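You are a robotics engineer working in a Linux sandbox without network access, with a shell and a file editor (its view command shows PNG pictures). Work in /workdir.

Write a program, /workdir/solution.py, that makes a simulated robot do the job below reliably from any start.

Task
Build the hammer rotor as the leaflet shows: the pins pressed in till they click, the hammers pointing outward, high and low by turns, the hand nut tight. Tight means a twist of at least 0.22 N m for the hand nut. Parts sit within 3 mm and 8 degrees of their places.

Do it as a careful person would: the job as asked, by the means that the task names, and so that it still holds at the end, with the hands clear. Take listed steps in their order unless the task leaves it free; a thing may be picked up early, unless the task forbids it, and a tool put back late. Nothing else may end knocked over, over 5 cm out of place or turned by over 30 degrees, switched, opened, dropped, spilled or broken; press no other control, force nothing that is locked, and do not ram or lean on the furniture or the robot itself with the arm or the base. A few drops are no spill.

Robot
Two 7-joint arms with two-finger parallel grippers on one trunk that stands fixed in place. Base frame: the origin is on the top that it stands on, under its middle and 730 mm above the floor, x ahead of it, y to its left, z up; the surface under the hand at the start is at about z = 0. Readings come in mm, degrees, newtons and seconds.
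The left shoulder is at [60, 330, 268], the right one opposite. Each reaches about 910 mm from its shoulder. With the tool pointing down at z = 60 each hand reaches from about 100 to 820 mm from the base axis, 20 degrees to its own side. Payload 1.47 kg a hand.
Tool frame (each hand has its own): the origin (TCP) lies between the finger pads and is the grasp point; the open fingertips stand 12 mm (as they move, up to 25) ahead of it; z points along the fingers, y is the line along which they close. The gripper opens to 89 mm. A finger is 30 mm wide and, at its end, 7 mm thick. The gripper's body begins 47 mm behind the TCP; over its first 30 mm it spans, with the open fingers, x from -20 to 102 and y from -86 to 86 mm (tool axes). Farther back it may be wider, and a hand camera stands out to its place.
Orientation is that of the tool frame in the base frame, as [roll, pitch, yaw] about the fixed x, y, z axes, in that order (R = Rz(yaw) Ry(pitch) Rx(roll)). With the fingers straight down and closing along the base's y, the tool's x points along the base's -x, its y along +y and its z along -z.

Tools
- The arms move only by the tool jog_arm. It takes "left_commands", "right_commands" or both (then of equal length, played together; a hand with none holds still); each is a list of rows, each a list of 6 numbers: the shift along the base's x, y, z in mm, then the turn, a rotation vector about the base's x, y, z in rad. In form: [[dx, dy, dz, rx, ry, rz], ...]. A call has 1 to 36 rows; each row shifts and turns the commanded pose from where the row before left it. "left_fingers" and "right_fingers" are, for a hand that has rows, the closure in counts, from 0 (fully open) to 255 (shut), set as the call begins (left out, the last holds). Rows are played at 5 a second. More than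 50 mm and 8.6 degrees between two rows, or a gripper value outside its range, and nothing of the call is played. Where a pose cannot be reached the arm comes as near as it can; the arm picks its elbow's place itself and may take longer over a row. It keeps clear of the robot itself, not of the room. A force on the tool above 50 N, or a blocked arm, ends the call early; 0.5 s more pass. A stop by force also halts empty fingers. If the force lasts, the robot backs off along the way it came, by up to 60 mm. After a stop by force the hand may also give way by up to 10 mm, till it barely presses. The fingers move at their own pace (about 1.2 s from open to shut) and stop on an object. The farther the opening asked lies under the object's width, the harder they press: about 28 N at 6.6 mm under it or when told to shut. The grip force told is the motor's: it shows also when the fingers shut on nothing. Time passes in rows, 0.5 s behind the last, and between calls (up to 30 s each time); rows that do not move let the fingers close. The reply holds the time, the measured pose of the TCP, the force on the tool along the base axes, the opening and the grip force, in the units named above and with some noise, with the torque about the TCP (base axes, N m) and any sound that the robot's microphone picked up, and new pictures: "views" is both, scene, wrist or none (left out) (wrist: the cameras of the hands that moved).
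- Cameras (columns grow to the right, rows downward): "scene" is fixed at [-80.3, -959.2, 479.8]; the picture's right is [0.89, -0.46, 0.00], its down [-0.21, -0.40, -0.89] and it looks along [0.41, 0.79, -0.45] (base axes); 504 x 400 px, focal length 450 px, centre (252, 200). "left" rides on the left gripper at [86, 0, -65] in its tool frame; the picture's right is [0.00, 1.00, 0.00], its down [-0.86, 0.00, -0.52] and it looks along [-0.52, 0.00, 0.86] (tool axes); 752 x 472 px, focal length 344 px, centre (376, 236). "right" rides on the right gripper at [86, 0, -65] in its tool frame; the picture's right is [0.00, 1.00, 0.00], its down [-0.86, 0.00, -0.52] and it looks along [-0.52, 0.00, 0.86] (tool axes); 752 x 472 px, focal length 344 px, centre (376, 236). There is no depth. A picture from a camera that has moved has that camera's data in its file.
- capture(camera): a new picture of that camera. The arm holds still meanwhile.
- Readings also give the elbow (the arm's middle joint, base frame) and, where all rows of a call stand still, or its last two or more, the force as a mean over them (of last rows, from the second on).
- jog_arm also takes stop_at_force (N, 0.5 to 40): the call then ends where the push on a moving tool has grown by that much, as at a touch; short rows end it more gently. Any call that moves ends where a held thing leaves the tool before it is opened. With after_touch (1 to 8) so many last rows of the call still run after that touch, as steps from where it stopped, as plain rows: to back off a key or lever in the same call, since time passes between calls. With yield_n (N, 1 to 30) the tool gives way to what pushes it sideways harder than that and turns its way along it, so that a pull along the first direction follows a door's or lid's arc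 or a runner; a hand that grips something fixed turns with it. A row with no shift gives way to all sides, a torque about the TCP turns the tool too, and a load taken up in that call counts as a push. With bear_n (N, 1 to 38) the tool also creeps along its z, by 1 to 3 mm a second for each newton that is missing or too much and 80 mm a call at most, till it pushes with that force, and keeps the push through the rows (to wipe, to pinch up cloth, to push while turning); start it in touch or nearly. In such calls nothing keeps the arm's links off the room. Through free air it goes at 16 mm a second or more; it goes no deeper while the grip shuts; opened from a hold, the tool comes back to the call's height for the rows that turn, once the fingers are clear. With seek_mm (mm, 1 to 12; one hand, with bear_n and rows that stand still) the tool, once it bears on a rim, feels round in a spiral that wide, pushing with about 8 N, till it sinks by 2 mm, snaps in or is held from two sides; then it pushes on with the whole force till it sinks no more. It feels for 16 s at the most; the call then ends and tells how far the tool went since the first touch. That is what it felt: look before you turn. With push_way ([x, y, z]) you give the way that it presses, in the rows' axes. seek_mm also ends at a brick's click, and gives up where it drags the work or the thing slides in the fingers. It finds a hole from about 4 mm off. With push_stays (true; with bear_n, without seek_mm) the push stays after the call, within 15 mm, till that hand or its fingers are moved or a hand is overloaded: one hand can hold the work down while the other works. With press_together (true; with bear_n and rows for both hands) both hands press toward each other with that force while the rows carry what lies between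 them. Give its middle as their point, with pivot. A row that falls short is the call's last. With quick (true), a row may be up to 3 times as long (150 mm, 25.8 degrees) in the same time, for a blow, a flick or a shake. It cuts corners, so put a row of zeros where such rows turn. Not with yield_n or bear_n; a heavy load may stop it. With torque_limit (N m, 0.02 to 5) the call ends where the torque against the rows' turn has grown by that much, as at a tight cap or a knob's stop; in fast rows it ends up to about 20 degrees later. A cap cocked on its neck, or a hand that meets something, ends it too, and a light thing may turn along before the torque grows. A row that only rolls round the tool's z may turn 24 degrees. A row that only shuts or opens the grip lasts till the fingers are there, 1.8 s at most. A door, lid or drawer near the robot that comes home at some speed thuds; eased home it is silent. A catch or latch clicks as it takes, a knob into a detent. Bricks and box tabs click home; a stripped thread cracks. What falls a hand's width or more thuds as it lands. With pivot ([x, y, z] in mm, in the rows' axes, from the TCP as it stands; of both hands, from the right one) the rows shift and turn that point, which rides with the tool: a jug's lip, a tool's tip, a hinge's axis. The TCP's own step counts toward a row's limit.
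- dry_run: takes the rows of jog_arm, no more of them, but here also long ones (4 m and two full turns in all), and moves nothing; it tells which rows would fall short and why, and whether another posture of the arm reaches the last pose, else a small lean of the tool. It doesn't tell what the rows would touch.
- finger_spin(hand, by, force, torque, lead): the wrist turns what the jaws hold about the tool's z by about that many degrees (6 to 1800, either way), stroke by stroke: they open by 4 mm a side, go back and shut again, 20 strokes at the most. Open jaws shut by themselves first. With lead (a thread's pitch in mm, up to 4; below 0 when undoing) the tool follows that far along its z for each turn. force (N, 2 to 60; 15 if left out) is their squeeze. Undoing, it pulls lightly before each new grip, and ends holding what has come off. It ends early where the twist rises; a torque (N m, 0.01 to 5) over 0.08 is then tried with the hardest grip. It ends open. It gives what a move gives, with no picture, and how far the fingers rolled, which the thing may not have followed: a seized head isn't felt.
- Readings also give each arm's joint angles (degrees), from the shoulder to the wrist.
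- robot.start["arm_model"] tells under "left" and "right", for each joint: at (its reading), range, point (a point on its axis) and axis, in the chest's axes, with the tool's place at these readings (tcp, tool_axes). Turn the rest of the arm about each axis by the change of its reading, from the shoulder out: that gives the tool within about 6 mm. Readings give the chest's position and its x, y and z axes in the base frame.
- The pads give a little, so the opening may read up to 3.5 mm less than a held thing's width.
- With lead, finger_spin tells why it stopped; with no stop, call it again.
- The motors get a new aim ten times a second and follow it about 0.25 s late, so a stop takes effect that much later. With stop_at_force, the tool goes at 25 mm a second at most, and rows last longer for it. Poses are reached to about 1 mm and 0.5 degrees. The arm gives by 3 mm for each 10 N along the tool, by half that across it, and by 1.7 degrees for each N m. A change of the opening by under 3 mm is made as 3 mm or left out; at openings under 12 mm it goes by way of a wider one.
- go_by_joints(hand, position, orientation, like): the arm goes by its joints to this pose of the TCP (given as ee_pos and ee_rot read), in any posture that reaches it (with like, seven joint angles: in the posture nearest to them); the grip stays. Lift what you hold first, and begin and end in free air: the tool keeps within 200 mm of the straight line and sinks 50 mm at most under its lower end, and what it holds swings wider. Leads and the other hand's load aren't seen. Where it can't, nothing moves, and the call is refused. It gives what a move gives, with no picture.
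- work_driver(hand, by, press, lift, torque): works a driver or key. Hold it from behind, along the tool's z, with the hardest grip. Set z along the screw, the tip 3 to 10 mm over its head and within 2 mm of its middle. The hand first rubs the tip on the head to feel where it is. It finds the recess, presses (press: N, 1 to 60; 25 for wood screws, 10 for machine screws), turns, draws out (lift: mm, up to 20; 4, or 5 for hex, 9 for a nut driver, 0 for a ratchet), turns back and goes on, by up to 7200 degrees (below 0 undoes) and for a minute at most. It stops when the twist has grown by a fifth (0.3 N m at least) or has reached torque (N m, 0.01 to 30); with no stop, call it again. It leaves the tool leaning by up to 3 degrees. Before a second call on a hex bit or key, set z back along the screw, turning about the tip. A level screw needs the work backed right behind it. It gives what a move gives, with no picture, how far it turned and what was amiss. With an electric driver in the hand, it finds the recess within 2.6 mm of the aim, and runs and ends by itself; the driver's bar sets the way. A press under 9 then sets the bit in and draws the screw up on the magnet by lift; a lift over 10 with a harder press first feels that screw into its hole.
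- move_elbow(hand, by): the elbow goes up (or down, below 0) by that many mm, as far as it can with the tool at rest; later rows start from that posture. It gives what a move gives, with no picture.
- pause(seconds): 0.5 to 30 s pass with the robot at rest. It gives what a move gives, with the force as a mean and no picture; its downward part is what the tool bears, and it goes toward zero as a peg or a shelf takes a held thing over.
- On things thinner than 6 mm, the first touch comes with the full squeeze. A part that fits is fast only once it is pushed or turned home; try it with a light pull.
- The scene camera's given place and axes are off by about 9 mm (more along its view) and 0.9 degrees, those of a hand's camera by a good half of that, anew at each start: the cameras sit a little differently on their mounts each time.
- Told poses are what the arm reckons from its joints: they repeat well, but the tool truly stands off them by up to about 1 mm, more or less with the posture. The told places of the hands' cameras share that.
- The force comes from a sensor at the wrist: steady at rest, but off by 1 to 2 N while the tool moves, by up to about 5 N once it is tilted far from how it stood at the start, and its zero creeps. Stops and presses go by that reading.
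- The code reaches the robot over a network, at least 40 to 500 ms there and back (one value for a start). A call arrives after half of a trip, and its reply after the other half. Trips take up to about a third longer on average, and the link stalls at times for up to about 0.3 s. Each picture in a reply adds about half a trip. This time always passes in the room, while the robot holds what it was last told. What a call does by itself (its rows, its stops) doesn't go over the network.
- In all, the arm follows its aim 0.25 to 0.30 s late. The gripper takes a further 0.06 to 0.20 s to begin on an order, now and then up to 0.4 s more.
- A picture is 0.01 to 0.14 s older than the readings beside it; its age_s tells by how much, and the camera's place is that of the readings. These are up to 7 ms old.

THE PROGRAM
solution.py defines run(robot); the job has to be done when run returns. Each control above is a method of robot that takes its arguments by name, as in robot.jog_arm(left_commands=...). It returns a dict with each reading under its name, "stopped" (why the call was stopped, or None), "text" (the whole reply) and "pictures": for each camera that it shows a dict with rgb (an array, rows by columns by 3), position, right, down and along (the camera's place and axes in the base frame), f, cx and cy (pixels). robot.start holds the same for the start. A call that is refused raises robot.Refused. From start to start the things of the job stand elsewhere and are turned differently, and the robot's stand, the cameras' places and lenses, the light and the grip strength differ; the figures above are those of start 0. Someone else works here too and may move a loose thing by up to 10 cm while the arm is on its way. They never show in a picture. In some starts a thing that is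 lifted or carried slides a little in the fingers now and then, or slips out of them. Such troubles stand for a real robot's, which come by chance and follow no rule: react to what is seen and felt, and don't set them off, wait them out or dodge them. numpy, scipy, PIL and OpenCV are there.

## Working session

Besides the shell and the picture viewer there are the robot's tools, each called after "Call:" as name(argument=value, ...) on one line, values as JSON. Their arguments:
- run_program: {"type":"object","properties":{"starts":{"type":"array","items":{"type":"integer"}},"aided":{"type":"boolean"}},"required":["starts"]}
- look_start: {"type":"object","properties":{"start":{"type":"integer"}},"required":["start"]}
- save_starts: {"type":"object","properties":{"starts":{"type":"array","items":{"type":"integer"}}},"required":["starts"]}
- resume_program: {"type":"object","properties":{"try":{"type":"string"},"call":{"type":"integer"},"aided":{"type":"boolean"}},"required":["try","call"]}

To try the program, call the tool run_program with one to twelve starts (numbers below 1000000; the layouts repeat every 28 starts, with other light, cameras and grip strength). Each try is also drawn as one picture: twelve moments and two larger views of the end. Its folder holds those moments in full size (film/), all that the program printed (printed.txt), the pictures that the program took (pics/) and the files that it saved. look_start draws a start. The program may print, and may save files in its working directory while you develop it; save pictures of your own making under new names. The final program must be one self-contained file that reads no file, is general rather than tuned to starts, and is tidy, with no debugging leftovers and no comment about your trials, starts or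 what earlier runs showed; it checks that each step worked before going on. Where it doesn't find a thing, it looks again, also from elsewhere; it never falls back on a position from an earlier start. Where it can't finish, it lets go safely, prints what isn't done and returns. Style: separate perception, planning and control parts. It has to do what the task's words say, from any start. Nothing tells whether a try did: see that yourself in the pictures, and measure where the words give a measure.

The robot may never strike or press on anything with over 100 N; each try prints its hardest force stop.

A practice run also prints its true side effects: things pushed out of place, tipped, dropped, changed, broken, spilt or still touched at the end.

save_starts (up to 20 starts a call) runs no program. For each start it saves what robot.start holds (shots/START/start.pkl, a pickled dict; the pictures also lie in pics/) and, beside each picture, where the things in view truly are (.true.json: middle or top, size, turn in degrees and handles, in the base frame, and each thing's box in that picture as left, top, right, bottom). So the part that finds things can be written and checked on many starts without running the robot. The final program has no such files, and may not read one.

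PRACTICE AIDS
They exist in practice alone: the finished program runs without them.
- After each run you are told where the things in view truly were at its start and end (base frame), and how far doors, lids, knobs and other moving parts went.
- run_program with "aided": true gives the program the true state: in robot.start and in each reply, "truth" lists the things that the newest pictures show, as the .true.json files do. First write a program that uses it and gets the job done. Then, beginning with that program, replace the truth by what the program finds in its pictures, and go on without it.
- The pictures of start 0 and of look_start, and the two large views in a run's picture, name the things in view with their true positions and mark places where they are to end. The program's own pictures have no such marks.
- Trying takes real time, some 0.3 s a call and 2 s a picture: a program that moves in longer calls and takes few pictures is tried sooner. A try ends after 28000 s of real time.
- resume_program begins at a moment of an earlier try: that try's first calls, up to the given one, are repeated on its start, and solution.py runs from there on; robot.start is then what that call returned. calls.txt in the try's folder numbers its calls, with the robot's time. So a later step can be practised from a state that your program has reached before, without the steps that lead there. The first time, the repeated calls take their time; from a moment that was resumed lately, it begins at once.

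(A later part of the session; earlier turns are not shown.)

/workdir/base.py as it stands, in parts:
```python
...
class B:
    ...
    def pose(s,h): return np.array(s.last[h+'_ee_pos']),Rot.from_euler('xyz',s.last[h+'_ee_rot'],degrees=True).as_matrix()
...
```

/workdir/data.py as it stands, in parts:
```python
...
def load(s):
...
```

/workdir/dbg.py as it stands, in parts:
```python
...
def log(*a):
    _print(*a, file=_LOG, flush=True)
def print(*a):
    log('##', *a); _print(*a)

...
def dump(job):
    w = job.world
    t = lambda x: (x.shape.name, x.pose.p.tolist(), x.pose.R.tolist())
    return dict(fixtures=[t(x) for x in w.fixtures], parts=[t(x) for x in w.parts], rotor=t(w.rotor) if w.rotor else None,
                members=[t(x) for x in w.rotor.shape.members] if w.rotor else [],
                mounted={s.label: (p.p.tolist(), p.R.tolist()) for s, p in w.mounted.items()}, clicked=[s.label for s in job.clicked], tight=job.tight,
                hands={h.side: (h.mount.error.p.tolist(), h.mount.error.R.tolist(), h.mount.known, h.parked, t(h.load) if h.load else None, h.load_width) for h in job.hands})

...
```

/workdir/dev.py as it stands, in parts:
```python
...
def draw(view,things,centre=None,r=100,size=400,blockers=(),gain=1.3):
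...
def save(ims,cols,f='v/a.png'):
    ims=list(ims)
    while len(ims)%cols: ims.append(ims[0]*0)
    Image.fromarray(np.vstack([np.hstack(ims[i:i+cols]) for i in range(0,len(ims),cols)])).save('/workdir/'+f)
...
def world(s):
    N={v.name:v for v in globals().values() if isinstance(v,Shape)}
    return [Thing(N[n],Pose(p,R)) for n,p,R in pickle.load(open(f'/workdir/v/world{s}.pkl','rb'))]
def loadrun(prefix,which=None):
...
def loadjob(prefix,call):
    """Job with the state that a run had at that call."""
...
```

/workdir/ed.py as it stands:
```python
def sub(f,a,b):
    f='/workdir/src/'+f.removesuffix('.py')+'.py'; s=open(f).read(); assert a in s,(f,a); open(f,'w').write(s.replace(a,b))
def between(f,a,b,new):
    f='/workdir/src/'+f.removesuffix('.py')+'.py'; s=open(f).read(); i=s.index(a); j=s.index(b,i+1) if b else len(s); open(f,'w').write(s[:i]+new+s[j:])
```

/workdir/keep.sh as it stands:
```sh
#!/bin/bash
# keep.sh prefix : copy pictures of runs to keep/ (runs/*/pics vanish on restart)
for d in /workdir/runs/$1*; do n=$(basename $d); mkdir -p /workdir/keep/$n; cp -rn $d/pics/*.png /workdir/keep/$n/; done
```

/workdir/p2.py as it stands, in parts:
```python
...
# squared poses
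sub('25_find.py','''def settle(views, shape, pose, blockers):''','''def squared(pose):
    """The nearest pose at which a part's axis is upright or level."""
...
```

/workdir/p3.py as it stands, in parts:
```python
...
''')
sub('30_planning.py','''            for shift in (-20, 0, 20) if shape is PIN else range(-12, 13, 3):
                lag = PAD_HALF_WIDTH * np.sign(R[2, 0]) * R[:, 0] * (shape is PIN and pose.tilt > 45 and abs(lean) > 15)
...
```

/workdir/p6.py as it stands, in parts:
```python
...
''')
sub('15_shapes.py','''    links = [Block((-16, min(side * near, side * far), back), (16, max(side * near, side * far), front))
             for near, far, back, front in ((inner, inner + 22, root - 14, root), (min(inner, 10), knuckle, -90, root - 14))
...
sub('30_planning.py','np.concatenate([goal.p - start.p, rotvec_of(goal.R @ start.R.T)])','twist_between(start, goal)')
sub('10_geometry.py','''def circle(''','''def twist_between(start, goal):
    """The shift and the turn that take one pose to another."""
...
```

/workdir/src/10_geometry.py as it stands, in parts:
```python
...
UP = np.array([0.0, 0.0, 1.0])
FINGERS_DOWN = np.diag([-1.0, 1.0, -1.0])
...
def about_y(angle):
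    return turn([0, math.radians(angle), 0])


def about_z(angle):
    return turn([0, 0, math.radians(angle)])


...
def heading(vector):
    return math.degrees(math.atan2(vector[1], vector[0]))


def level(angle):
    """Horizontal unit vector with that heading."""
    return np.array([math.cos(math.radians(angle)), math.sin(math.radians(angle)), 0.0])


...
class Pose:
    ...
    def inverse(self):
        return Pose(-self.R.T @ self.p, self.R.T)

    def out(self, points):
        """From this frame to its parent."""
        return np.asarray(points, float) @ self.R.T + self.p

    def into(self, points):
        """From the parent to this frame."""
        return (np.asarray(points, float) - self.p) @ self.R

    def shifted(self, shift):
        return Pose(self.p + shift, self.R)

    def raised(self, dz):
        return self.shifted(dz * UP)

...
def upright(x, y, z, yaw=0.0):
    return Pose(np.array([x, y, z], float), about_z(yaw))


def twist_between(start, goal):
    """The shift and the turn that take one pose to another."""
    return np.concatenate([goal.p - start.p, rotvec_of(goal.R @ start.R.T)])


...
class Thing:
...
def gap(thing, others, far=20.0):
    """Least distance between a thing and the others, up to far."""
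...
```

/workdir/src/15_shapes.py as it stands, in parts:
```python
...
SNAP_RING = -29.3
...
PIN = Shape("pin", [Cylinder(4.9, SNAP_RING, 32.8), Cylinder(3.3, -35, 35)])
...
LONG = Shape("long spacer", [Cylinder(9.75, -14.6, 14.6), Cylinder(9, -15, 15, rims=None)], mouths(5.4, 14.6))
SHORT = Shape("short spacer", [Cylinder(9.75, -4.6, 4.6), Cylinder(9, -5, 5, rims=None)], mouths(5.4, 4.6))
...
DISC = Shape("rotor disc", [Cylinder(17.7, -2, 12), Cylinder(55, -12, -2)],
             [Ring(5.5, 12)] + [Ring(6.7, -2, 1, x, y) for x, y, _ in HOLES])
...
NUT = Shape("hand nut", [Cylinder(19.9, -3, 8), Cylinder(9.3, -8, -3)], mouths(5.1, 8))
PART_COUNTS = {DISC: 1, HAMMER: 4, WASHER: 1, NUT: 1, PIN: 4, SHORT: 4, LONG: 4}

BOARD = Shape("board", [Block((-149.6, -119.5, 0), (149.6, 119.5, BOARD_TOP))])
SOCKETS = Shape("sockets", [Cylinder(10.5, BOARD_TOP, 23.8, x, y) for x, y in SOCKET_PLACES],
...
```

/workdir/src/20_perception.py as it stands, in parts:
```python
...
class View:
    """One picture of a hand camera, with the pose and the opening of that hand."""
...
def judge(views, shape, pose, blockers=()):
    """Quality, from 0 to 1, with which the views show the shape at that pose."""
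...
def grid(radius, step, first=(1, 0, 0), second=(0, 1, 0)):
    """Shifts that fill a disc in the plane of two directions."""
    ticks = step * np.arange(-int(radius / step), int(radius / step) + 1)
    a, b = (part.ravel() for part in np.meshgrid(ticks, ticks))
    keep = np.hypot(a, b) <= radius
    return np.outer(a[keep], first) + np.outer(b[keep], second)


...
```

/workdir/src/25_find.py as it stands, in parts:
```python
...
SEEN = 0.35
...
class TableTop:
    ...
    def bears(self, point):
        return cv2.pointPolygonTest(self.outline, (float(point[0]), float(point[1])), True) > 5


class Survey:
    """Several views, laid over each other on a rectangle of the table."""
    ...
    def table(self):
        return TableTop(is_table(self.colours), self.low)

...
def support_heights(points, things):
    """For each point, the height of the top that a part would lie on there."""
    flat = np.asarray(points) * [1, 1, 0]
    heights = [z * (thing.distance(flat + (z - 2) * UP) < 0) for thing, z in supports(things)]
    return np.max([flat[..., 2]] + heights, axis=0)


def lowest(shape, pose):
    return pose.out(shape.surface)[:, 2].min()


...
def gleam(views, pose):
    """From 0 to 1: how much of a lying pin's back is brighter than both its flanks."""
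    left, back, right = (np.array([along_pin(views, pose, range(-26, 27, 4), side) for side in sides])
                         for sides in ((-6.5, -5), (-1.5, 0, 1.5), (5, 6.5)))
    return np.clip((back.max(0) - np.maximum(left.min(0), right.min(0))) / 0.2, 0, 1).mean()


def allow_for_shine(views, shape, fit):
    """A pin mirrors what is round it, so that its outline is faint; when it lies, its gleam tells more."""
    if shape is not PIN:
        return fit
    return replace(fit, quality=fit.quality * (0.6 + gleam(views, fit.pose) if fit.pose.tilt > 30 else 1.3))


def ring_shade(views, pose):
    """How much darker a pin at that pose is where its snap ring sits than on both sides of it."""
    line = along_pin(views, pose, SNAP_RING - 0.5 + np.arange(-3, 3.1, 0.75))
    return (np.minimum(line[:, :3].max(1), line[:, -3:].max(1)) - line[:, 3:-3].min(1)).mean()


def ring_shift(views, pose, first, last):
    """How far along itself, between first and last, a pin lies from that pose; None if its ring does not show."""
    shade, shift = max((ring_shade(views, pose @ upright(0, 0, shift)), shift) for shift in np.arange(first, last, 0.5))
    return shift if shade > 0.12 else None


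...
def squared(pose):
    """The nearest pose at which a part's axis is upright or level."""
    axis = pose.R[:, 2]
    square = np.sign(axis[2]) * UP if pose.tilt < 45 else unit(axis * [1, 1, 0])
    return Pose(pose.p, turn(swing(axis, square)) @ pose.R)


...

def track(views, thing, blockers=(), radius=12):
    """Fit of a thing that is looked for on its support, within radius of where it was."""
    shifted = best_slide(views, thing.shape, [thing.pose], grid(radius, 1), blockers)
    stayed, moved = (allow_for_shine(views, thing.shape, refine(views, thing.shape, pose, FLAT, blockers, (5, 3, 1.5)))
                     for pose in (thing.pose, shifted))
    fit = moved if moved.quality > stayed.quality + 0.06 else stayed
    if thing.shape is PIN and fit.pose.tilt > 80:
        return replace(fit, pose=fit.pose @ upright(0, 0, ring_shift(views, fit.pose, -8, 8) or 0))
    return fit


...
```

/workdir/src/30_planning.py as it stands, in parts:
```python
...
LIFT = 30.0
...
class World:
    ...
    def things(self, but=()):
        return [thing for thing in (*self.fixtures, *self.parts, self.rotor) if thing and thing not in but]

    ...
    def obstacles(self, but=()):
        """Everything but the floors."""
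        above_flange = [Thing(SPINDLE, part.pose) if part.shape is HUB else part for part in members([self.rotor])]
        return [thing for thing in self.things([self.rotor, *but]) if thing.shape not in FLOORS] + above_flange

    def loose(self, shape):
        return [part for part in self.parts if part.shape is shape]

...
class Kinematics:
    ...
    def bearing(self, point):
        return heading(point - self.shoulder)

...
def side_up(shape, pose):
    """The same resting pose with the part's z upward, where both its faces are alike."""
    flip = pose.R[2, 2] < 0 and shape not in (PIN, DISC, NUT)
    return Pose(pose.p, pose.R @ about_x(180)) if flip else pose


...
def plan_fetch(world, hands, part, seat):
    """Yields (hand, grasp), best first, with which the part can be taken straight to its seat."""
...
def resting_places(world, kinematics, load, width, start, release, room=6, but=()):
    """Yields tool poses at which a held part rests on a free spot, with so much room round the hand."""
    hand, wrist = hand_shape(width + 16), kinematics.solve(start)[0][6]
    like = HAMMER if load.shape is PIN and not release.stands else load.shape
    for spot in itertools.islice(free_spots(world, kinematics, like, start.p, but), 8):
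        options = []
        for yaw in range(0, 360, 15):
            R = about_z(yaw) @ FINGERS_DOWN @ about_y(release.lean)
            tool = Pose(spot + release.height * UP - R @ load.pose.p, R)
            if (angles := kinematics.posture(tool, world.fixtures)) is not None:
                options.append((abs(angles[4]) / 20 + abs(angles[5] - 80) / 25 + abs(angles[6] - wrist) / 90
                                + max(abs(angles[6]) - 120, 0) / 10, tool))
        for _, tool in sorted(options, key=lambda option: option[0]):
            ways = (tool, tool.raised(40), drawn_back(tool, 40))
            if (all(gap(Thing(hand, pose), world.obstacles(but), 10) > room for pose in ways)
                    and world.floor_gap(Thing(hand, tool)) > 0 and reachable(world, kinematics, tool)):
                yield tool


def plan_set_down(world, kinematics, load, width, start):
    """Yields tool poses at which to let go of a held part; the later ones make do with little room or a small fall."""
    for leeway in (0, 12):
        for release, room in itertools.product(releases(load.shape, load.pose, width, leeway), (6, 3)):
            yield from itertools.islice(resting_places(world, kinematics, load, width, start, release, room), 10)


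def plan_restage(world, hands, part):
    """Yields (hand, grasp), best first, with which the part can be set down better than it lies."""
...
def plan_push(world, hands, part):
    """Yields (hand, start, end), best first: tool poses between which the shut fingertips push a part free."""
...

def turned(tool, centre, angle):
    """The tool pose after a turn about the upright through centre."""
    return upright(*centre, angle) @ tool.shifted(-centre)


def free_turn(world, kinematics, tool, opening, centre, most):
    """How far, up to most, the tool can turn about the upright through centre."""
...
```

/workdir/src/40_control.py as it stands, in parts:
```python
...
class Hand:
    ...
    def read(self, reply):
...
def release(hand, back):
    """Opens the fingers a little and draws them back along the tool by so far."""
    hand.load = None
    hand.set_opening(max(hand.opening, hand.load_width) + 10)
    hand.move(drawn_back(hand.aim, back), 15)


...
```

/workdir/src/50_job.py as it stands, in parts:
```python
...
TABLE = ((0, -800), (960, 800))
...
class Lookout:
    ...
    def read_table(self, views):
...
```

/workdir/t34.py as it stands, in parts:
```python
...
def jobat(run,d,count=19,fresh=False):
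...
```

View /workdir/v/a.png

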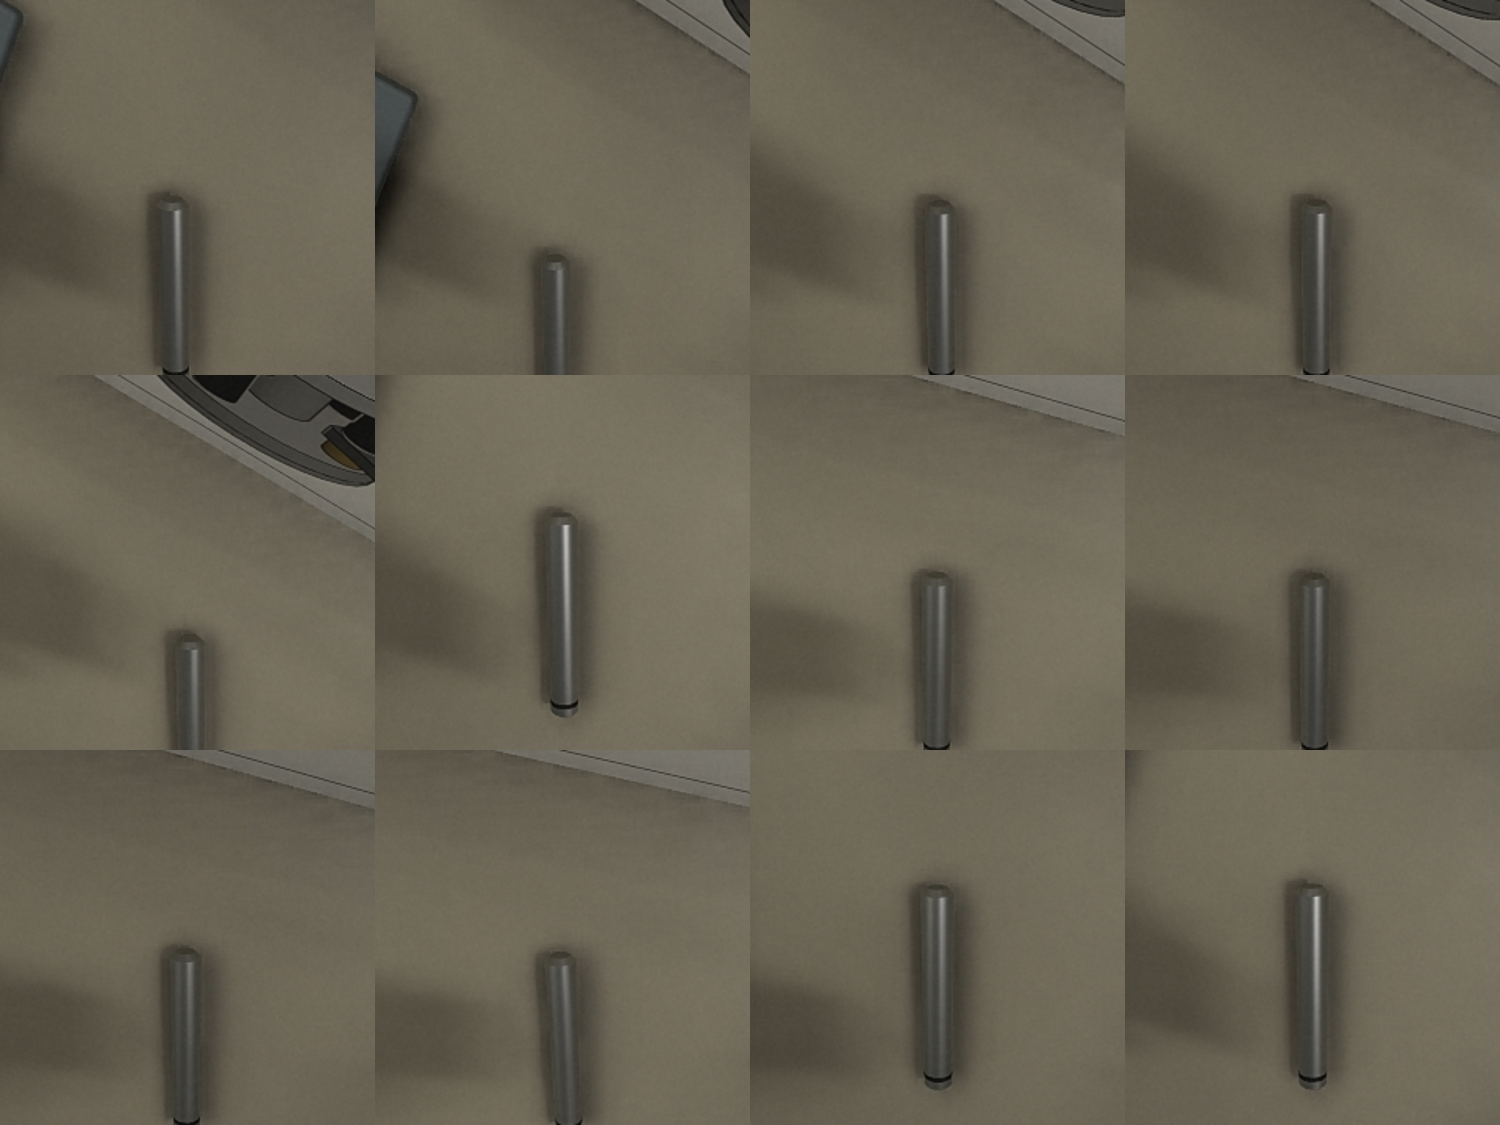

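```bash
cd /workdir; cp runs/033_start313/pics/*.json keep/033_start313/; cp runs/033_start319/pics/*.json keep/033_start319/; sed -i 's#\*.png#*#' keep.sh; ./keep.sh 034; ./keep.sh 033_start321; sed -n 1,175p src/20_perception.py; cat > t49.py <<'E'
from t34 import *
import json
def finalviews(run,ref,ns):
    R=loadrun(ref,[7,37]); out={}
    rec={r['n']:r for r in pickle.load(open(glob.glob(f'runs/{ref}*')[0]+'/rec.pkl','rb'))['rec'] if r['tag']=='view'}
    cam=lambda j: Pose(np.array(j['position'],float),np.array([j['right'],j['down'],j['along']],float).T)
    S={v.side:(v,rec[n]['pic']) for n,v in R.items()}
    for n in ns:
        fs=glob.glob(f'keep/{run}/{n:03d}_*.json')
        if not fs: continue
        f=fs[0]; j=json.load(open(f)); v,pic=S[f.split('_')[-1][:-5]]
        tool=cam(j)@cam(pic).inverse()@v.tool; tool=Pose(tool.p,Rotation.from_matrix(tool.R).as_matrix())
        j['rgb']=np.array(Image.open(f[:-4]+'png').convert('RGB')); out[n]=View(j,v.mount,tool,26 if tool.p[2]<150 else 0); out[n].rgb=j['rgb']
    return out
if __name__=='__main__':
    V=finalviews('033_start313','034',range(284,364)); h=V.pop(284)
    job=loadjob('034',139); job.world.parts=[p for p in job.world.parts if p.shape is not PIN]
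    job.lookout.read_table(list(V.values())); p=job.world.loose(PIN)[0]; print(p.pose.p,p.pose.R[:,2])
    pickle.dump((dump(job),job.world.table.bare,job.world.table.low),open('v/job_034_139.pkl','wb'))
    f=track([h],p,job.world.things([p])); print(f.pose.p,f.quality,f.points,gleam([h],f.pose),ring_shade([h],f.pose),judge([h],PIN,p.pose).quality,gleam([h],p.pose))
    save([draw(h,[p],p.pose.p,90,500),draw(h,[Thing(PIN,f.pose)],p.pose.p,90,500)],2)
E
python3 t49.py
```

```text
# ======================================================================================
# Perception: cameras, fitting shapes to the edges in pictures, finding things
# ======================================================================================

# From the logarithms of red, green and blue to lightness, warmth and greenness, kept as 16-bit integers.
TONES = np.array([[1 / 3, 1 / 3, 1 / 3], [0.7, 0, -0.7], [-0.35, 0.7, -0.35]])
TONE_UNIT = 4096


def edge_directions(image, grain=None):
    """Doubled-angle gradient directions, near 1 long on edges and near 0 on grain; and that grain."""
    gx = cv2.Sobel(image, cv2.CV_32F, 1, 0, scale=1 / 8 / TONE_UNIT)
    gy = cv2.Sobel(image, cv2.CV_32F, 0, 1, scale=1 / 8 / TONE_UNIT)
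    xx, yy, xy = (cv2.transform(a * b, np.ones((1, 3))) for a, b in ((gx, gx), (gy, gy), (gx, gy)))
    grain = grain or max(math.sqrt(np.percentile((xx + yy)[::3, ::3], 35)), 0.004)
    norm = xx + yy + (2.5 * grain) ** 2
    return cv2.merge([(xx - yy) / norm, 2 * xy / norm]), grain


class Mount:
    """How a hand camera truly differs from its told place: a shift and a turn in its own axes."""

    def __init__(self):
        self.error = upright(0, 0, 0)
        self.known = False


class View:
    """One picture of a hand camera, with the pose and the opening of that hand."""

    def __init__(self, picture, mount, tool, opening):
        self.told = Pose(np.array(picture["position"], float), Rotation.from_matrix(
            np.column_stack([picture["right"], picture["down"], picture["along"]])).as_matrix())
        self.focal, self.centre = picture["f"], np.array([picture["cx"], picture["cy"]]) - 0.5
        self.mount, self.tool, self.opening = mount, tool, opening
        self.fingers = Thing(finger_shape(opening), tool)
        rgb = cv2.GaussianBlur(np.asarray(picture["rgb"], np.float32)[..., :3], (0, 0), 0.8)
        self.size = np.array(rgb.shape[1::-1])
        self.tones = cv2.transform(np.log(rgb + 25), TONE_UNIT * TONES).astype(np.int16)
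        direction, self.grain = edge_directions(self.tones)
        self.direction = (128.5 + 127 * direction).astype(np.uint8)

    @property
    def camera(self):
        return self.told @ self.mount.error

    def project(self, points):
        local = self.camera.into(points)
        return self.centre + self.focal * local[..., :2] / np.maximum(local[..., 2:], 1.0)

    def ray(self, pixels):
        """Directions in the base frame in which those pixels look."""
        plane = (np.asarray(pixels, float) - self.centre) / self.focal
        return np.concatenate([plane, np.ones_like(plane[..., :1])], -1) @ self.camera.R.T

    def on_level(self, pixels, z):
        """Points at height z that those pixels show."""
        ray, eye = self.ray(pixels), self.camera.p
        return eye + ray * ((z - eye[2]) / np.minimum(ray[..., 2:], -1e-3))

    def inside(self, pixels, border=3):
        return np.all((pixels >= border) & (pixels < self.size - 1 - border), axis=-1)

    def silhouette(self, thing):
        """Mask of the pixels that the thing covers."""
        mask = np.zeros(self.tones.shape[:2], np.uint8)
        for solid in thing.shape.solids:
            points = thing.pose.out(solid.surface())
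            points = points[self.camera.into(points)[:, 2] > 10]
            if len(points) > 2:
                cv2.fillConvexPoly(mask, cv2.convexHull(self.project(points).round().astype(np.int32)), 1)
        return mask > 0

    def free_of_fingers(self):
        return ~self.silhouette(Thing(finger_shape(self.opening, 2.5 if self.mount.known else 9), self.tool))

    def colours(self):
        """Lightness, warmth and greenness as logarithms, with the table top at zero."""
        rgb = np.exp(cv2.transform(self.tones.astype(np.float32), np.linalg.inv(TONE_UNIT * TONES))) - 25
        red, green, blue = cv2.split(np.log(cv2.GaussianBlur(rgb, (0, 0), 0.6) + 4))
        colours = cv2.merge([(red + green + blue) / 3, red - blue, green - (red + blue) / 2])
        seen = colours[::3, ::3][self.free_of_fingers()[::3, ::3]]
        seen = seen[seen[:, 0] > np.median(seen[:, 0]) - 0.6]
        low, high = np.percentile(seen[:, 1], [72, 92])
        return colours - np.median(seen[(seen[:, 1] >= low) & (seen[:, 1] <= high)], 0)

    def outline(self, shape, pose, blockers=()):
        """Visible edge points of a shape: in its own frame, as pixels, and their normals in the picture."""
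        eye = self.camera.p
        local, tangent = shape.edges(pose.into(eye))
        points = pose.out(local)
        pixels, ahead = self.project(np.stack([points, pose.out(local + 0.5 * tangent)]))
        keep = self.inside(pixels)
        sight = pose.p - eye
        for other in (self.fingers, *blockers):
            along = np.clip((other.pose.p - eye) @ sight / (sight @ sight), 0, 1)
            if keep.any() and length(eye + along * sight - other.pose.p) < other.shape.extent + shape.extent:
                keep &= ~other.hides(points, eye)
        step = (ahead - pixels)[keep]
        normals = step[:, ::-1] * [1, -1] / np.maximum(np.linalg.norm(step, axis=1, keepdims=True), 1e-9)
        return local[keep], pixels[keep], normals


def sample(image, pixels):
    """Bilinear samples of an image at a two-dimensional array of pixels."""
    samples = cv2.remap(image, pixels.astype(np.float32), None, cv2.INTER_LINEAR, borderMode=cv2.BORDER_REPLICATE)
    return samples.astype(np.float32)


def agreement(view, pixels, normals):
    """From -1 to 1: how well the picture's edges at those pixels run across those normals."""
    double = np.stack([normals[:, 0] ** 2 - normals[:, 1] ** 2, 2 * normals[:, 0] * normals[:, 1]], 1)
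    return ((sample(view.direction, pixels) - 128) * (double / 127).astype(np.float32)).sum(-1)


@dataclass
class Matches:
    """Edge points of a shape and where one view shows them."""
    view: View
    local: np.ndarray
    normals: np.ndarray
    found: np.ndarray
    weights: np.ndarray

    def misses(self, pose):
        return ((self.view.project(pose.out(self.local)) - self.found) * self.normals).sum(1)


def match(view, shape, pose, reach, blockers=()):
    """Looks for an edge within reach pixels of each visible edge point of the shape."""
    local, pixels, normals = view.outline(shape, pose, blockers)
    if len(local) < 6:
        return None
    offsets = np.arange(-reach - 1, reach + 1.01, 0.5)
    profile = sample(view.tones, pixels[:, None] + offsets[:, None] * normals[:, None])
    slope = np.linalg.norm(profile[:, 2:] - profile[:, :-2], axis=2)
    left, middle, right, offsets = slope[:, :-2], slope[:, 1:-1], slope[:, 2:], offsets[2:-2]
    aligned = np.maximum(agreement(view, pixels + offsets[:, None, None] * normals, normals).T, 0)
    merit = ((middle >= left) & (middle > right)) * np.sqrt(middle) * aligned * np.exp(-(offsets / reach) ** 2)
    best = (np.arange(len(local)), merit.argmax(1))
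    bend = np.minimum(left[best] - 2 * middle[best] + right[best], -1e-9)
    offset = offsets[best[1]] + np.clip(0.25 * (left[best] - right[best]) / bend, -0.3, 0.3)
    return Matches(view, local, normals, pixels + offset[:, None] * normals, aligned[best] * (merit[best] > 0))


def solve(misses, weights, start, scale, rounds=3):
    """Robust Gauss-Newton fit; the unknowns are scaled to a prior of mean 0 and spread 1."""
    x = np.array(start, float)
    for _ in range(rounds):
        miss = misses(x)
        slopes = np.stack([(misses(x + step) - miss) / 1e-3 for step in 1e-3 * np.eye(len(x))], 1)
        trust = weights / (1 + (miss / scale) ** 2) ** 2
        x -= np.linalg.solve(slopes.T @ (slopes * trust[:, None]) + np.eye(len(x)), slopes.T @ (trust * miss) + x)
    return x


def freedom(shift=(0, 0, 0), tilt=(0, 0, 0), axes=np.eye(3)):
    """The ways in which a fit may move a shape: the spreads along and about the given axes."""
    basis = np.kron(np.eye(2), axes) * np.concatenate([shift, np.radians(tilt)])
    return basis[:, np.any(basis != 0, axis=0)]


@dataclass
class Fit:
    pose: Pose
    quality: float = 0.0
    points: int = 0


def judge(views, shape, pose, blockers=()):
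    """Quality, from 0 to 1, with which the views show the shape at that pose."""
    matches = [m for view in views if (m := match(view, shape, pose, 2.0, blockers))]
    if not matches:
        return Fit(pose)
    hits = np.concatenate([m.weights * np.exp(-0.5 * (m.misses(pose) / 0.9) ** 2) for m in matches])
[ 459.93 -146.87    4.75] [ 0.87  0.49 -0.  ]
[ 457.91 -146.44    4.75] 0.6791856 102 0.92736816 0.5876465 0.2404470104550305 0.8842948
```

View /workdir/v/a.png

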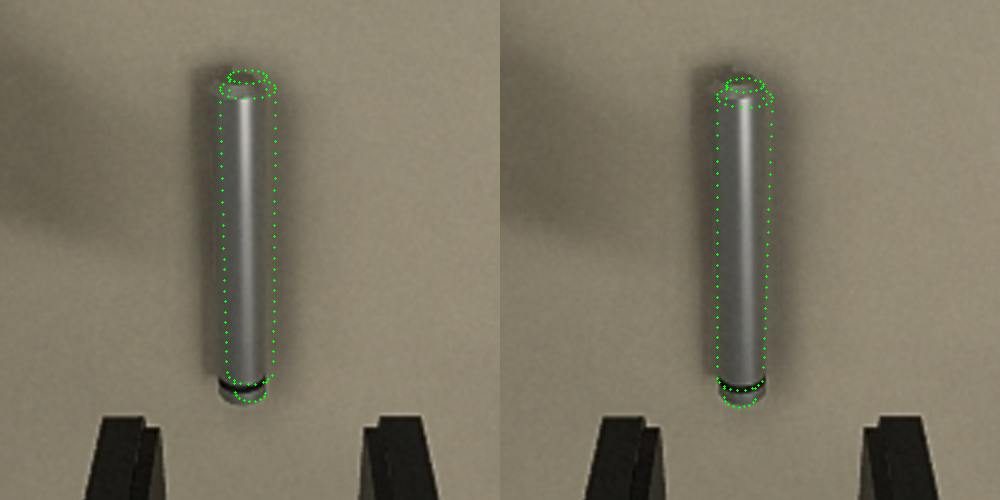

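```bash
cd /workdir; cat > t50.py <<'E'
from t49 import *
ns=[284,365,376,388,469,480,492,571,583,594,606,640,726,737,821,974,985,1062]
V=finalviews('033_start313','034',ns); rng=np.random.default_rng(0); ims=[]
f='v/t50.pkl'; T=pickle.load(open(f,'rb')) if os.path.exists(f) else {}
for n,h in V.items():
    if n not in T:
        base=Pose(h.tool.p*[1,1,0]+4.9*UP,about_z(heading(h.tool.R[:,0]))@about_y(90))
        c=[base@upright(0,y,z) for y in np.arange(-6,6.1,1) for z in np.arange(-28,28,.5)]
        p=max(c,key=lambda p:sum(ring_shade([h],p@upright(0,s,0)) for s in(-3,0,3)))
        c=[turned(p,p.out([0,0,SNAP_RING]),a) for a in np.arange(-5,5.1,.5)]
        p=max(c,key=lambda p:judge([h],PIN,p).quality); T[n]=(p.p,p.R)
    p=Pose(*T[n]); out=[]
    for k in range(20):
        s=Pose(p.p+rng.normal(0,2.5,3)*[1,1,0],about_z(rng.normal(0,2))@p.R); ft=track([h],Thing(PIN,s)); e=p.into(ft.pose.p); out.append((ft.quality,e[1],e[2]))
    o=np.array(out); print(n,p.p.round(),'judge %.2f gleam %.2f ring %.2f'%(judge([h],PIN,p).quality,gleam([h],p),ring_shade([h],p)),'q',np.percentile(o[:,0],[0,50]),'fail',(o[:,0]<SEEN).sum(),'err',np.abs(o[:,1:]).max(0))
pickle.dump(T,open(f,'wb'))
E
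python3 t50.py
```

```text
284 [ 459. -146.    5.] judge 0.48 gleam 0.95 ring 0.59 q [0.2  0.26] fail 12 err [5.2  2.17]
365 [ 459. -145.    5.] judge 0.41 gleam 0.79 ring 0.46 q [0.25 0.32] fail 14 err [2.94 1.71]
376 [ 480. -191.    5.] judge 0.50 gleam 0.98 ring 0.52 q [0.23 0.47] fail 8 err [5.27 2.44]
388 [ 481. -191.    5.] judge 0.52 gleam 0.96 ring 0.57 q [0.22 0.41] fail 8 err [5.06 2.07]
469 [ 481. -190.    5.] judge 0.51 gleam 0.68 ring 0.49 q [0.22 0.37] fail 10 err [5.14 1.92]
480 [ 461. -149.    5.] judge 0.47 gleam 0.73 ring 0.46 q [0.2  0.28] fail 14 err [5.4  3.62]
492 [ 461. -150.    5.] judge 0.39 gleam 0.77 ring 0.52 q [0.2  0.25] fail 13 err [4.25 1.66]
571 [ 462. -151.    5.] judge 0.31 gleam 0.99 ring 0.75 q [0.25 0.33] fail 11 err [4.29 2.93]
583 [ 481. -209.    5.] judge 0.54 gleam 0.74 ring 0.54 q [0.19 0.34] fail 11 err [5.29 2.74]
594 [ 482. -209.    5.] judge 0.42 gleam 0.84 ring 0.46 q [0.22 0.39] fail 7 err [5.4  2.99]
606 [ 481. -209.    5.] judge 0.40 gleam 0.79 ring 0.52 q [0.28 0.43] fail 7 err [3.09 1.56]
640 [ 481. -210.    5.] judge 0.47 gleam 0.76 ring 0.63 q [0.22 0.43] fail 9 err [4.68 2.25]
726 [ 481. -210.    5.] judge 0.51 gleam 0.80 ring 0.59 q [0.28 0.46] fail 7 err [2.57 0.91]
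737 [ 460. -152.    5.] judge 0.39 gleam 0.94 ring 0.61 q [0.24 0.38] fail 7 err [5.66 2.71]
821 [ 451. -151.    5.] judge 0.42 gleam 0.96 ring 0.60 q [0.28 0.49] fail 2 err [4.29 2.45]
974 [ 481. -209.    5.] judge 0.46 gleam 0.68 ring 0.60 q [0.3  0.47] fail 2 err [3.84 1.54]
985 [ 462. -150.    5.] judge 0.41 gleam 1.00 ring 0.62 q [0.24 0.31] fail 12 err [5.62 1.89]
1062 [ 462. -148.    5.] judge 0.28 gleam 0.35 ring 0.60 q [0.16 0.29] fail 16 err [7.2  2.01]
```

```bash
cd /workdir; grep -n "^def \|^class " src/10_geometry.py | tr '\n' ' '; grep -n -A6 "^def grid\|^def upright\|^def twist_between" src/10_geometry.py; PYTHONPATH=. python3 - <<'E'
from ed import *
sub('30_planning.py','''def turned(tool, centre, angle):
    """The tool pose after a turn about the upright through centre."""
    return upright(*centre, angle) @ tool.shifted(-centre)


''','')
sub('10_geometry.py','''def twist_between(''','''def turned(pose, centre, angle):
    """The pose after a turn about the upright through centre."""
    return upright(*centre, angle) @ pose.shifted(-centre)


def twist_between(''')
sub('25_find.py','''def track(views, thing, blockers=(), radius=12):''','''def fit_by_ring(views, pose, blockers):
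    """Fit of a pin that lies near that pose: its sides may merge with its shadow, but its snap ring stands out."""
    shifts = grid(9, 0.7)
    shades = np.array([max(ring_shade(views, pose.shifted(shift)), 0) for shift in shifts])
    on_ring = (shades >= 0.5 * shades.max()) & (np.linalg.norm(shifts - shifts[shades.argmax()], axis=1) < 10)
    pose = pose.shifted(shifts[on_ring].mean(0))
    pose = pose @ upright(0, 0, ring_shift(views, pose, -4, 4) or 0)
    turns = (turned(pose, pose.out(SNAP_RING * UP), angle) for angle in np.arange(-6, 6.1, 0.5))
    fit = max((allow_for_shine(views, PIN, judge(views, PIN, pose, blockers)) for pose in turns),
              key=lambda fit: fit.quality)
    return replace(fit, quality=fit.quality + min(ring_shade(views, fit.pose) - 0.15, 0.2))


def track(views, thing, blockers=(), radius=12):''')
sub('25_find.py','''        return replace(fit, pose=fit.pose @ upright(0, 0, ring_shift(views, fit.pose, -8, 8) or 0))
''','''        fit = replace(fit, pose=fit.pose @ upright(0, 0, ring_shift(views, fit.pose, -8, 8) or 0))
        return max(fit, fit_by_ring(views, thing.pose, blockers), key=lambda fit: fit.quality)
''')
sub('30_planning.py','''    """Yields tool poses at which a held part rests on a free spot, with so much room round the hand."""
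''','''    """Yields tool poses at which a held part rests on a free spot, with so much room round the hand.

    A part that is left lying has its top toward the arm, from where it can be taken aslant and stood up.
    """
''')
sub('30_planning.py','''        options = []
        for yaw in range(0, 360, 15):
            R = about_z(yaw) @ FINGERS_DOWN @ about_y(release.lean)''','''        options, outward = [], level(kinematics.bearing(spot)) * (load.shape in ONE_WAY_UP)
        for yaw in range(0, 360, 15):
            R = about_z(yaw) @ FINGERS_DOWN @ about_y(release.lean)''')
sub('30_planning.py','''+ max(abs(angles[6]) - 120, 0) / 10, tool))''','''+ max(abs(angles[6]) - 120, 0) / 10 + 8 * outward @ R @ load.pose.R[:, 2], tool))''')
sub('30_planning.py','shape not in (PIN, DISC, NUT)','shape not in ONE_WAY_UP')
sub('15_shapes.py','''SHORT: 4, LONG: 4}
''','''SHORT: 4, LONG: 4}
ONE_WAY_UP = (PIN, DISC, NUT)
''')
E
time python3 t50.py | cut -c1-150
cat > t51.py <<'E'
from t49 import *
def chain(job,p,seat):
    w=job.world; out=[]
    for k in range(4):
        t=time.time(); r=next(plan_fetch(w,job.hands,p,seat),None)
        if r: return out+['fetch %s lean%d'%(r[0].side,r[1].tool.tilt)]
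        r=next(plan_restage(w,job.hands,p),None)
        if not r: return out+['NONE push:%s'%bool(next(plan_push(w,job.hands,p),None))]
        h,g=r; w.parts.remove(p); load=Thing(p.shape,g.inhand)
        tool=next(plan_set_down(w,h.kinematics,load,g.width,g.tool.raised(LIFT)))
        pose=squared(side_up(p.shape,tool@load.pose)); pose=pose.raised(support_heights(pose.p,w.fixtures)-lowest(p.shape,pose))
        p=Thing(p.shape,pose); w.parts.append(p); out.append('%s lean%d->%s T%d h%d'%(h.side[0],g.tool.tilt,pose.p[:2].round().astype(int).tolist(),pose.tilt,heading(pose.R[:,2])))
    return out+['LOOP']
if __name__=='__main__':
  for x,y,hd in [(460,-147,30),(481,-209,15),(500,-300,0),(520,-400,-20),(460,-147,120),(600,100,0),(150,-150,0),(150,-150,180),(600,300,60)]:
    job=jobat('034',139); w=job.world; p=w.loose(PIN)[0]; p.pose=Pose(np.array([x,y,4.9]),about_z(hd)@about_y(90))
    print(x,y,hd,chain(job,p,job.seats[3]))
E
time python3 t51.py
```

```text
9:def turn(rotvec): 14:def rotvec_of(matrix): 18:def about_x(angle): 22:def about_y(angle): 26:def about_z(angle): 30:def length(vector): 34:def unit(vector): 38:def heading(vector): 42:def level(angle): 47:def wrap(angle, period=360.0): 51:def swing(a, b): 58:class Pose: 98:def upright(x, y, z, yaw=0.0): 102:def twist_between(start, goal): 107:def circle(radius, count): 114:def slab_span(start, step, low, high): 121:class Cylinder: 170:class Block: 208:class Ring: 222:class Shape: 247:class Thing: 261:class Group: 286:def gap(thing, others, far=20.0): 98:def upright(x, y, z, yaw=0.0):
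99-    return Pose(np.array([x, y, z], float), about_z(yaw))
100-
101-
102:def twist_between(start, goal):
103-    """The shift and the turn that take one pose to another."""
104-    return np.concatenate([goal.p - start.p, rotvec_of(goal.R @ start.R.T)])
105-
106-
107-def circle(radius, count):
108-    """Points of a level circle about the origin, with their outward normals and tangents."""
284 [ 459. -146.    5.] judge 0.48 gleam 0.95 ring 0.59 q [0.75 0.87] fail 0 err [0.35 0.8 ]
365 [ 459. -145.    5.] judge 0.41 gleam 0.79 ring 0.46 q [0.64 0.65] fail 0 err [0.86 1.13]
376 [ 480. -191.    5.] judge 0.50 gleam 0.98 ring 0.52 q [0.79 0.83] fail 0 err [0.26 0.84]
388 [ 481. -191.    5.] judge 0.52 gleam 0.96 ring 0.57 q [0.63 0.83] fail 0 err [0.97 0.94]
469 [ 481. -190.    5.] judge 0.51 gleam 0.68 ring 0.49 q [0.78 0.81] fail 0 err [0.2  1.47]
480 [ 461. -149.    5.] judge 0.47 gleam 0.73 ring 0.46 q [0.68 0.78] fail 0 err [0.63 1.  ]
492 [ 461. -150.    5.] judge 0.39 gleam 0.77 ring 0.52 q [0.74 0.75] fail 0 err [0.32 1.55]
571 [ 462. -151.    5.] judge 0.31 gleam 0.99 ring 0.75 q [0.67 0.69] fail 0 err [1.61 0.93]
583 [ 481. -209.    5.] judge 0.54 gleam 0.74 ring 0.54 q [0.7  0.74] fail 0 err [0.2  0.83]
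594 [ 482. -209.    5.] judge 0.42 gleam 0.84 ring 0.46 q [0.63 0.78] fail 0 err [1.71 2.2 ]
606 [ 481. -209.    5.] judge 0.40 gleam 0.79 ring 0.52 q [0.68 0.71] fail 0 err [0.21 1.46]
640 [ 481. -210.    5.] judge 0.47 gleam 0.76 ring 0.63 q [0.63 0.83] fail 0 err [0.31 1.61]
726 [ 481. -210.    5.] judge 0.51 gleam 0.80 ring 0.59 q [0.73 0.75] fail 0 err [0.18 0.74]
737 [ 460. -152.    5.] judge 0.39 gleam 0.94 ring 0.61 q [0.71 0.85] fail 0 err [1.67 0.55]
821 [ 451. -151.    5.] judge 0.42 gleam 0.96 ring 0.60 q [0.79 0.82] fail 0 err [1.52 1.59]
974 [ 481. -209.    5.] judge 0.46 gleam 0.68 ring 0.60 q [0.6  0.81] fail 0 err [2.87 0.85]
985 [ 462. -150.    5.] judge 0.41 gleam 1.00 ring 0.62 q [0.82 0.92] fail 0 err [0.39 1.69]
1062 [ 462. -148.    5.] judge 0.28 gleam 0.35 ring 0.60 q [0.48 0.68] fail 0 err [3.12 1.73]
460 -147 30 ['r lean0->[480, -190] T90 h149', 'fetch right lean40']
481 -209 15 ['r lean0->[480, -190] T90 h-105', 'fetch right lean40']
500 -300 0 ['r lean4->[480, -190] T90 h-120', 'fetch right lean40']
520 -400 -20 ['r lean0->[500, -350] T90 h-135', 'fetch right lean40']
460 -147 120 ['fetch right lean39']
600 100 0 ['l lean0->[580, 130] T90 h104', 'fetch left lean45']
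150 -150 0 ['fetch left lean45']
150 -150 180 ['fetch right lean40']
600 300 60 ['fetch left lean45']
real	0m23.069s
user	0m23.120s
sys	0m0.130s

real	0m8.058s
user	0m8.182s
sys	0m0.064s
```

```bash
cd /workdir; cat > t52.py <<'E'
from t51 import *
import re,collections
rng=np.random.default_rng(int(sys.argv[1])); C=collections.Counter()
for run in sys.argv[2:]:
    marks={m.group(2):int(m.group(1)) for m in re.finditer(r'== mark (\d+) done (.+?) cpu',open(f'runs/{run}/log.txt').read())}
    ns=[r['n'] for r in pickle.load(open(f'runs/{run}/rec.pkl','rb'))['rec'] if r['tag']=='view'][:16]
    table=Survey(list(loadrun(run,ns).values()),*TABLE).table
    labels=list(marks)
    for k in [0,2,3,4,6,9,12,14,16,17,18,18]:
        if k>=len(labels): continue
        job=loadjob(run,marks[labels[k]]); w=job.world; w.table=table; seat=job.seats[k]
        for h in job.hands: h.load=None
        if not w.loose(seat.shape): continue
        p=w.loose(seat.shape)[0]; o=p.pose.p.copy()
        for _ in range(200):
            xy=(o+rng.uniform()*(w.rotor.pose.p-o)+rng.normal(0,70,3))*[1,1,0]
            tilt={PIN:90,LONG:90,SHORT:rng.choice([0,90]),NUT:rng.choice([0,180])}.get(p.shape,0)
            pose=Pose(xy,about_z(rng.uniform(0,360))@about_y(tilt)); hs=set(support_heights(pose.out(p.shape.surface),w.fixtures))
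            p.pose=pose.raised(max(hs)-lowest(p.shape,pose))
            if len(hs)==1 and gap(p,w.obstacles([p])+[w.rotor])>0.5 and table.bears(xy): break
        try: c=chain(job,p,seat)
        except StopIteration: c=['NOROOM']
        ok=c[-1].startswith('fetch'); C[p.shape.name,len(c) if ok else c[-1]]+=1
        if not ok or len(c)>2: print(run,p.shape.name,xy.round(),tilt,'h%d'%heading(pose.R[:,2]),c,flush=True)
print(sorted(C.items(),key=str))
E
(timeout 560 python3 t52.py 1 032_start30{0,1,2,3,4,5} > v/o1.txt 2>&1 &) ; timeout 560 python3 t52.py 2 032_start3{06,07,08,09,10,11} > v/o2.txt 2>&1; sleep 5; cut -c1-260 v/o1.txt v/o2.txt; tail -qn1 v/o1.txt v/o2.txt
```

```text
032_start301 pin [421. 580.  -0.] 90 h-9 ['NONE push:True']
032_start301 long spacer [472. 312.  -0.] 90 h102 ['l lean14->[340, 450] T90 h104', 'r lean54->[240, 190] T0 h-81', 'fetch left lean0']
032_start301 long spacer [456. 279.   0.] 90 h-15 ['l lean0->[340, 410] T90 h14', 'l lean35->[340, 470] T0 h-83', 'fetch left lean0']
032_start301 hand nut [514.  67.  -0.] 180 h-118 ['l lean54->[300, 30] T90 h135', 'r lean25->[300, 30] T0 h-27', 'fetch left lean0']
032_start302 hand nut [ 375. -271.   -0.] 180 h144 ['l lean54->[280, -170] T90 h165', 'l lean24->[280, -150] T0 h153', 'fetch right lean0']
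032_start303 hand nut [ 405. -263.   -0.] 180 h-37 ['l lean54->[200, -210] T89 h165', 'l lean19->[200, -190] T0 h-4', 'fetch left lean0']
032_start304 long spacer [379. -35.   0.] 90 h157 ['r lean0->[360, 90] T90 h165', 'l lean35->[360, 110] T0 h129', 'fetch left lean0']
032_start304 washer [ 280. -101.    0.] 0 h0 ['NONE push:True']
032_start304 hand nut [ 379. -200.   -0.] 180 h120 ['r lean50->[380, -410] T89 h165', 'l lean40->[200, -210] T0 h-152', 'fetch left lean0']
032_start305 pin [241.  36.  -0.] 90 h107 ['r lean0->[220, 10] T90 h-165', 'r lean0->[200, -10] T90 h-165', 'l lean0->[200, -10] T90 h165', 'l lean0->[200, -10] T90 h165', 'LOOP']
032_start305 pin [191.  13.  -0.] 90 h-164 ['r lean0->[200, -10] T90 h-165', 'l lean0->[200, -10] T90 h165', 'l lean0->[200, -10] T90 h165', 'l lean0->[200, -10] T90 h165', 'LOOP']
032_start305 long spacer [349. 173.  -0.] 90 h95 ['l lean0->[400, 170] T90 h135', 'l lean0->[400, 170] T90 h59', 'l lean35->[400, 170] T0 h117', 'fetch left lean0']
032_start305 long spacer [130.  76.  -0.] 90 h-10 ['r lean0->[220, 10] T90 h-30', 'l lean35->[260, 10] T0 h56', 'fetch right lean0']
032_start305 hand nut [567.  84.   0.] 180 h146 ['l lean50->[260, 10] T90 h150', 'r lean19->[260, 10] T0 h-172', 'fetch left lean0']
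[(('hammer', 1), 6), (('hand nut', 1), 6), (('hand nut', 2), 1), (('hand nut', 3), 5), (('long spacer', 2), 7), (('long spacer', 3), 4), (('long spacer', 4), 1), (('pin', 'LOOP'), 2), (('pin', 'NONE push:True'), 1), (('pin', 1), 10), (('pin', 2), 5), (('rotor 
032_start306 hand nut [ 378. -272.   -0.] 180 h-158 ['l lean54->[220, -190] T90 h150', 'l lean19->[200, -170] T0 h176', 'fetch left lean0']
032_start307 pin [ 327. -165.    0.] 90 h-65 ['l lean4->[200, -170] T90 h105', 'r lean34->[462, 232] T0 h-148', 'fetch left lean0']
032_start307 hand nut [ 530. -261.   -0.] 180 h88 ['r lean54->[440, -370] T89 h180', 'r lean0->[440, -370] T89 h180', 'r lean0->[440, -370] T89 h180', 'r lean0->[440, -370] T89 h180', 'LOOP']
032_start308 long spacer [ 430. -111.   -0.] 90 h130 ['r lean4->[480, -30] T90 h135', 'r lean35->[480, -30] T0 h150', 'fetch right lean0']
032_start308 hand nut [ 467. -457.    0.] 180 h46 ['r lean54->[440, -450] T90 h165', 'r lean0->[440, -450] T90 h165', 'r lean0->[440, -450] T90 h165', 'r lean0->[440, -450] T90 h165', 'LOOP']
032_start310 long spacer [491. -39.  -0.] 90 h-55 ['r lean4->[520, -30] T90 h-59', 'r lean34->[520, -30] T0 h1', 'fetch right lean0']
032_start310 hand nut [ 400. -446.   -0.] 180 h-165 ['l lean54->[200, -210] T90 h165', 'l lean19->[200, -190] T0 h-75', 'fetch left lean0']
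032_start311 hand nut [ 425. -274.    0.] 180 h47 ['l lean54->[200, -190] T90 h150', 'l lean24->[200, -190] T0 h149', 'fetch left lean0']
032_start311 hand nut [ 517. -380.    0.] 180 h-14 ['r lean54->[560, -390] T90 h165', 'r lean0->[560, -390] T90 h165', 'r lean0->[560, -390] T90 h165', 'r lean0->[560, -390] T90 h165', 'LOOP']
[(('hammer', 1), 3), (('hammer', 2), 3), (('hand nut', 'LOOP'), 3), (('hand nut', 1), 6), (('hand nut', 3), 3), (('long spacer', 2), 10), (('long spacer', 3), 2), (('pin', 1), 13), (('pin', 2), 4), (('pin', 3), 1), (('rotor disc', 1), 6), (('short spacer', 1),
[(('hammer', 1), 6), (('hand nut', 1), 6), (('hand nut', 2), 1), (('hand nut', 3), 5), (('long spacer', 2), 7), (('long spacer', 3), 4), (('long spacer', 4), 1), (('pin', 'LOOP'), 2), (('pin', 'NONE push:True'), 1), (('pin', 1), 10), (('pin', 2), 5), (('rotor disc', 1), 5), (('rotor disc', 2), 1), (('short spacer', 1), 6), (('short spacer', 2), 6), (('washer', 'NONE push:True'), 1), (('washer', 1), 5)]
[(('hammer', 1), 3), (('hammer', 2), 3), (('hand nut', 'LOOP'), 3), (('hand nut', 1), 6), (('hand nut', 3), 3), (('long spacer', 2), 10), (('long spacer', 3), 2), (('pin', 1), 13), (('pin', 2), 4), (('pin', 3), 1), (('rotor disc', 1), 6), (('short spacer', 1), 7), (('short spacer', 2), 5), (('washer', 1), 6)]
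```

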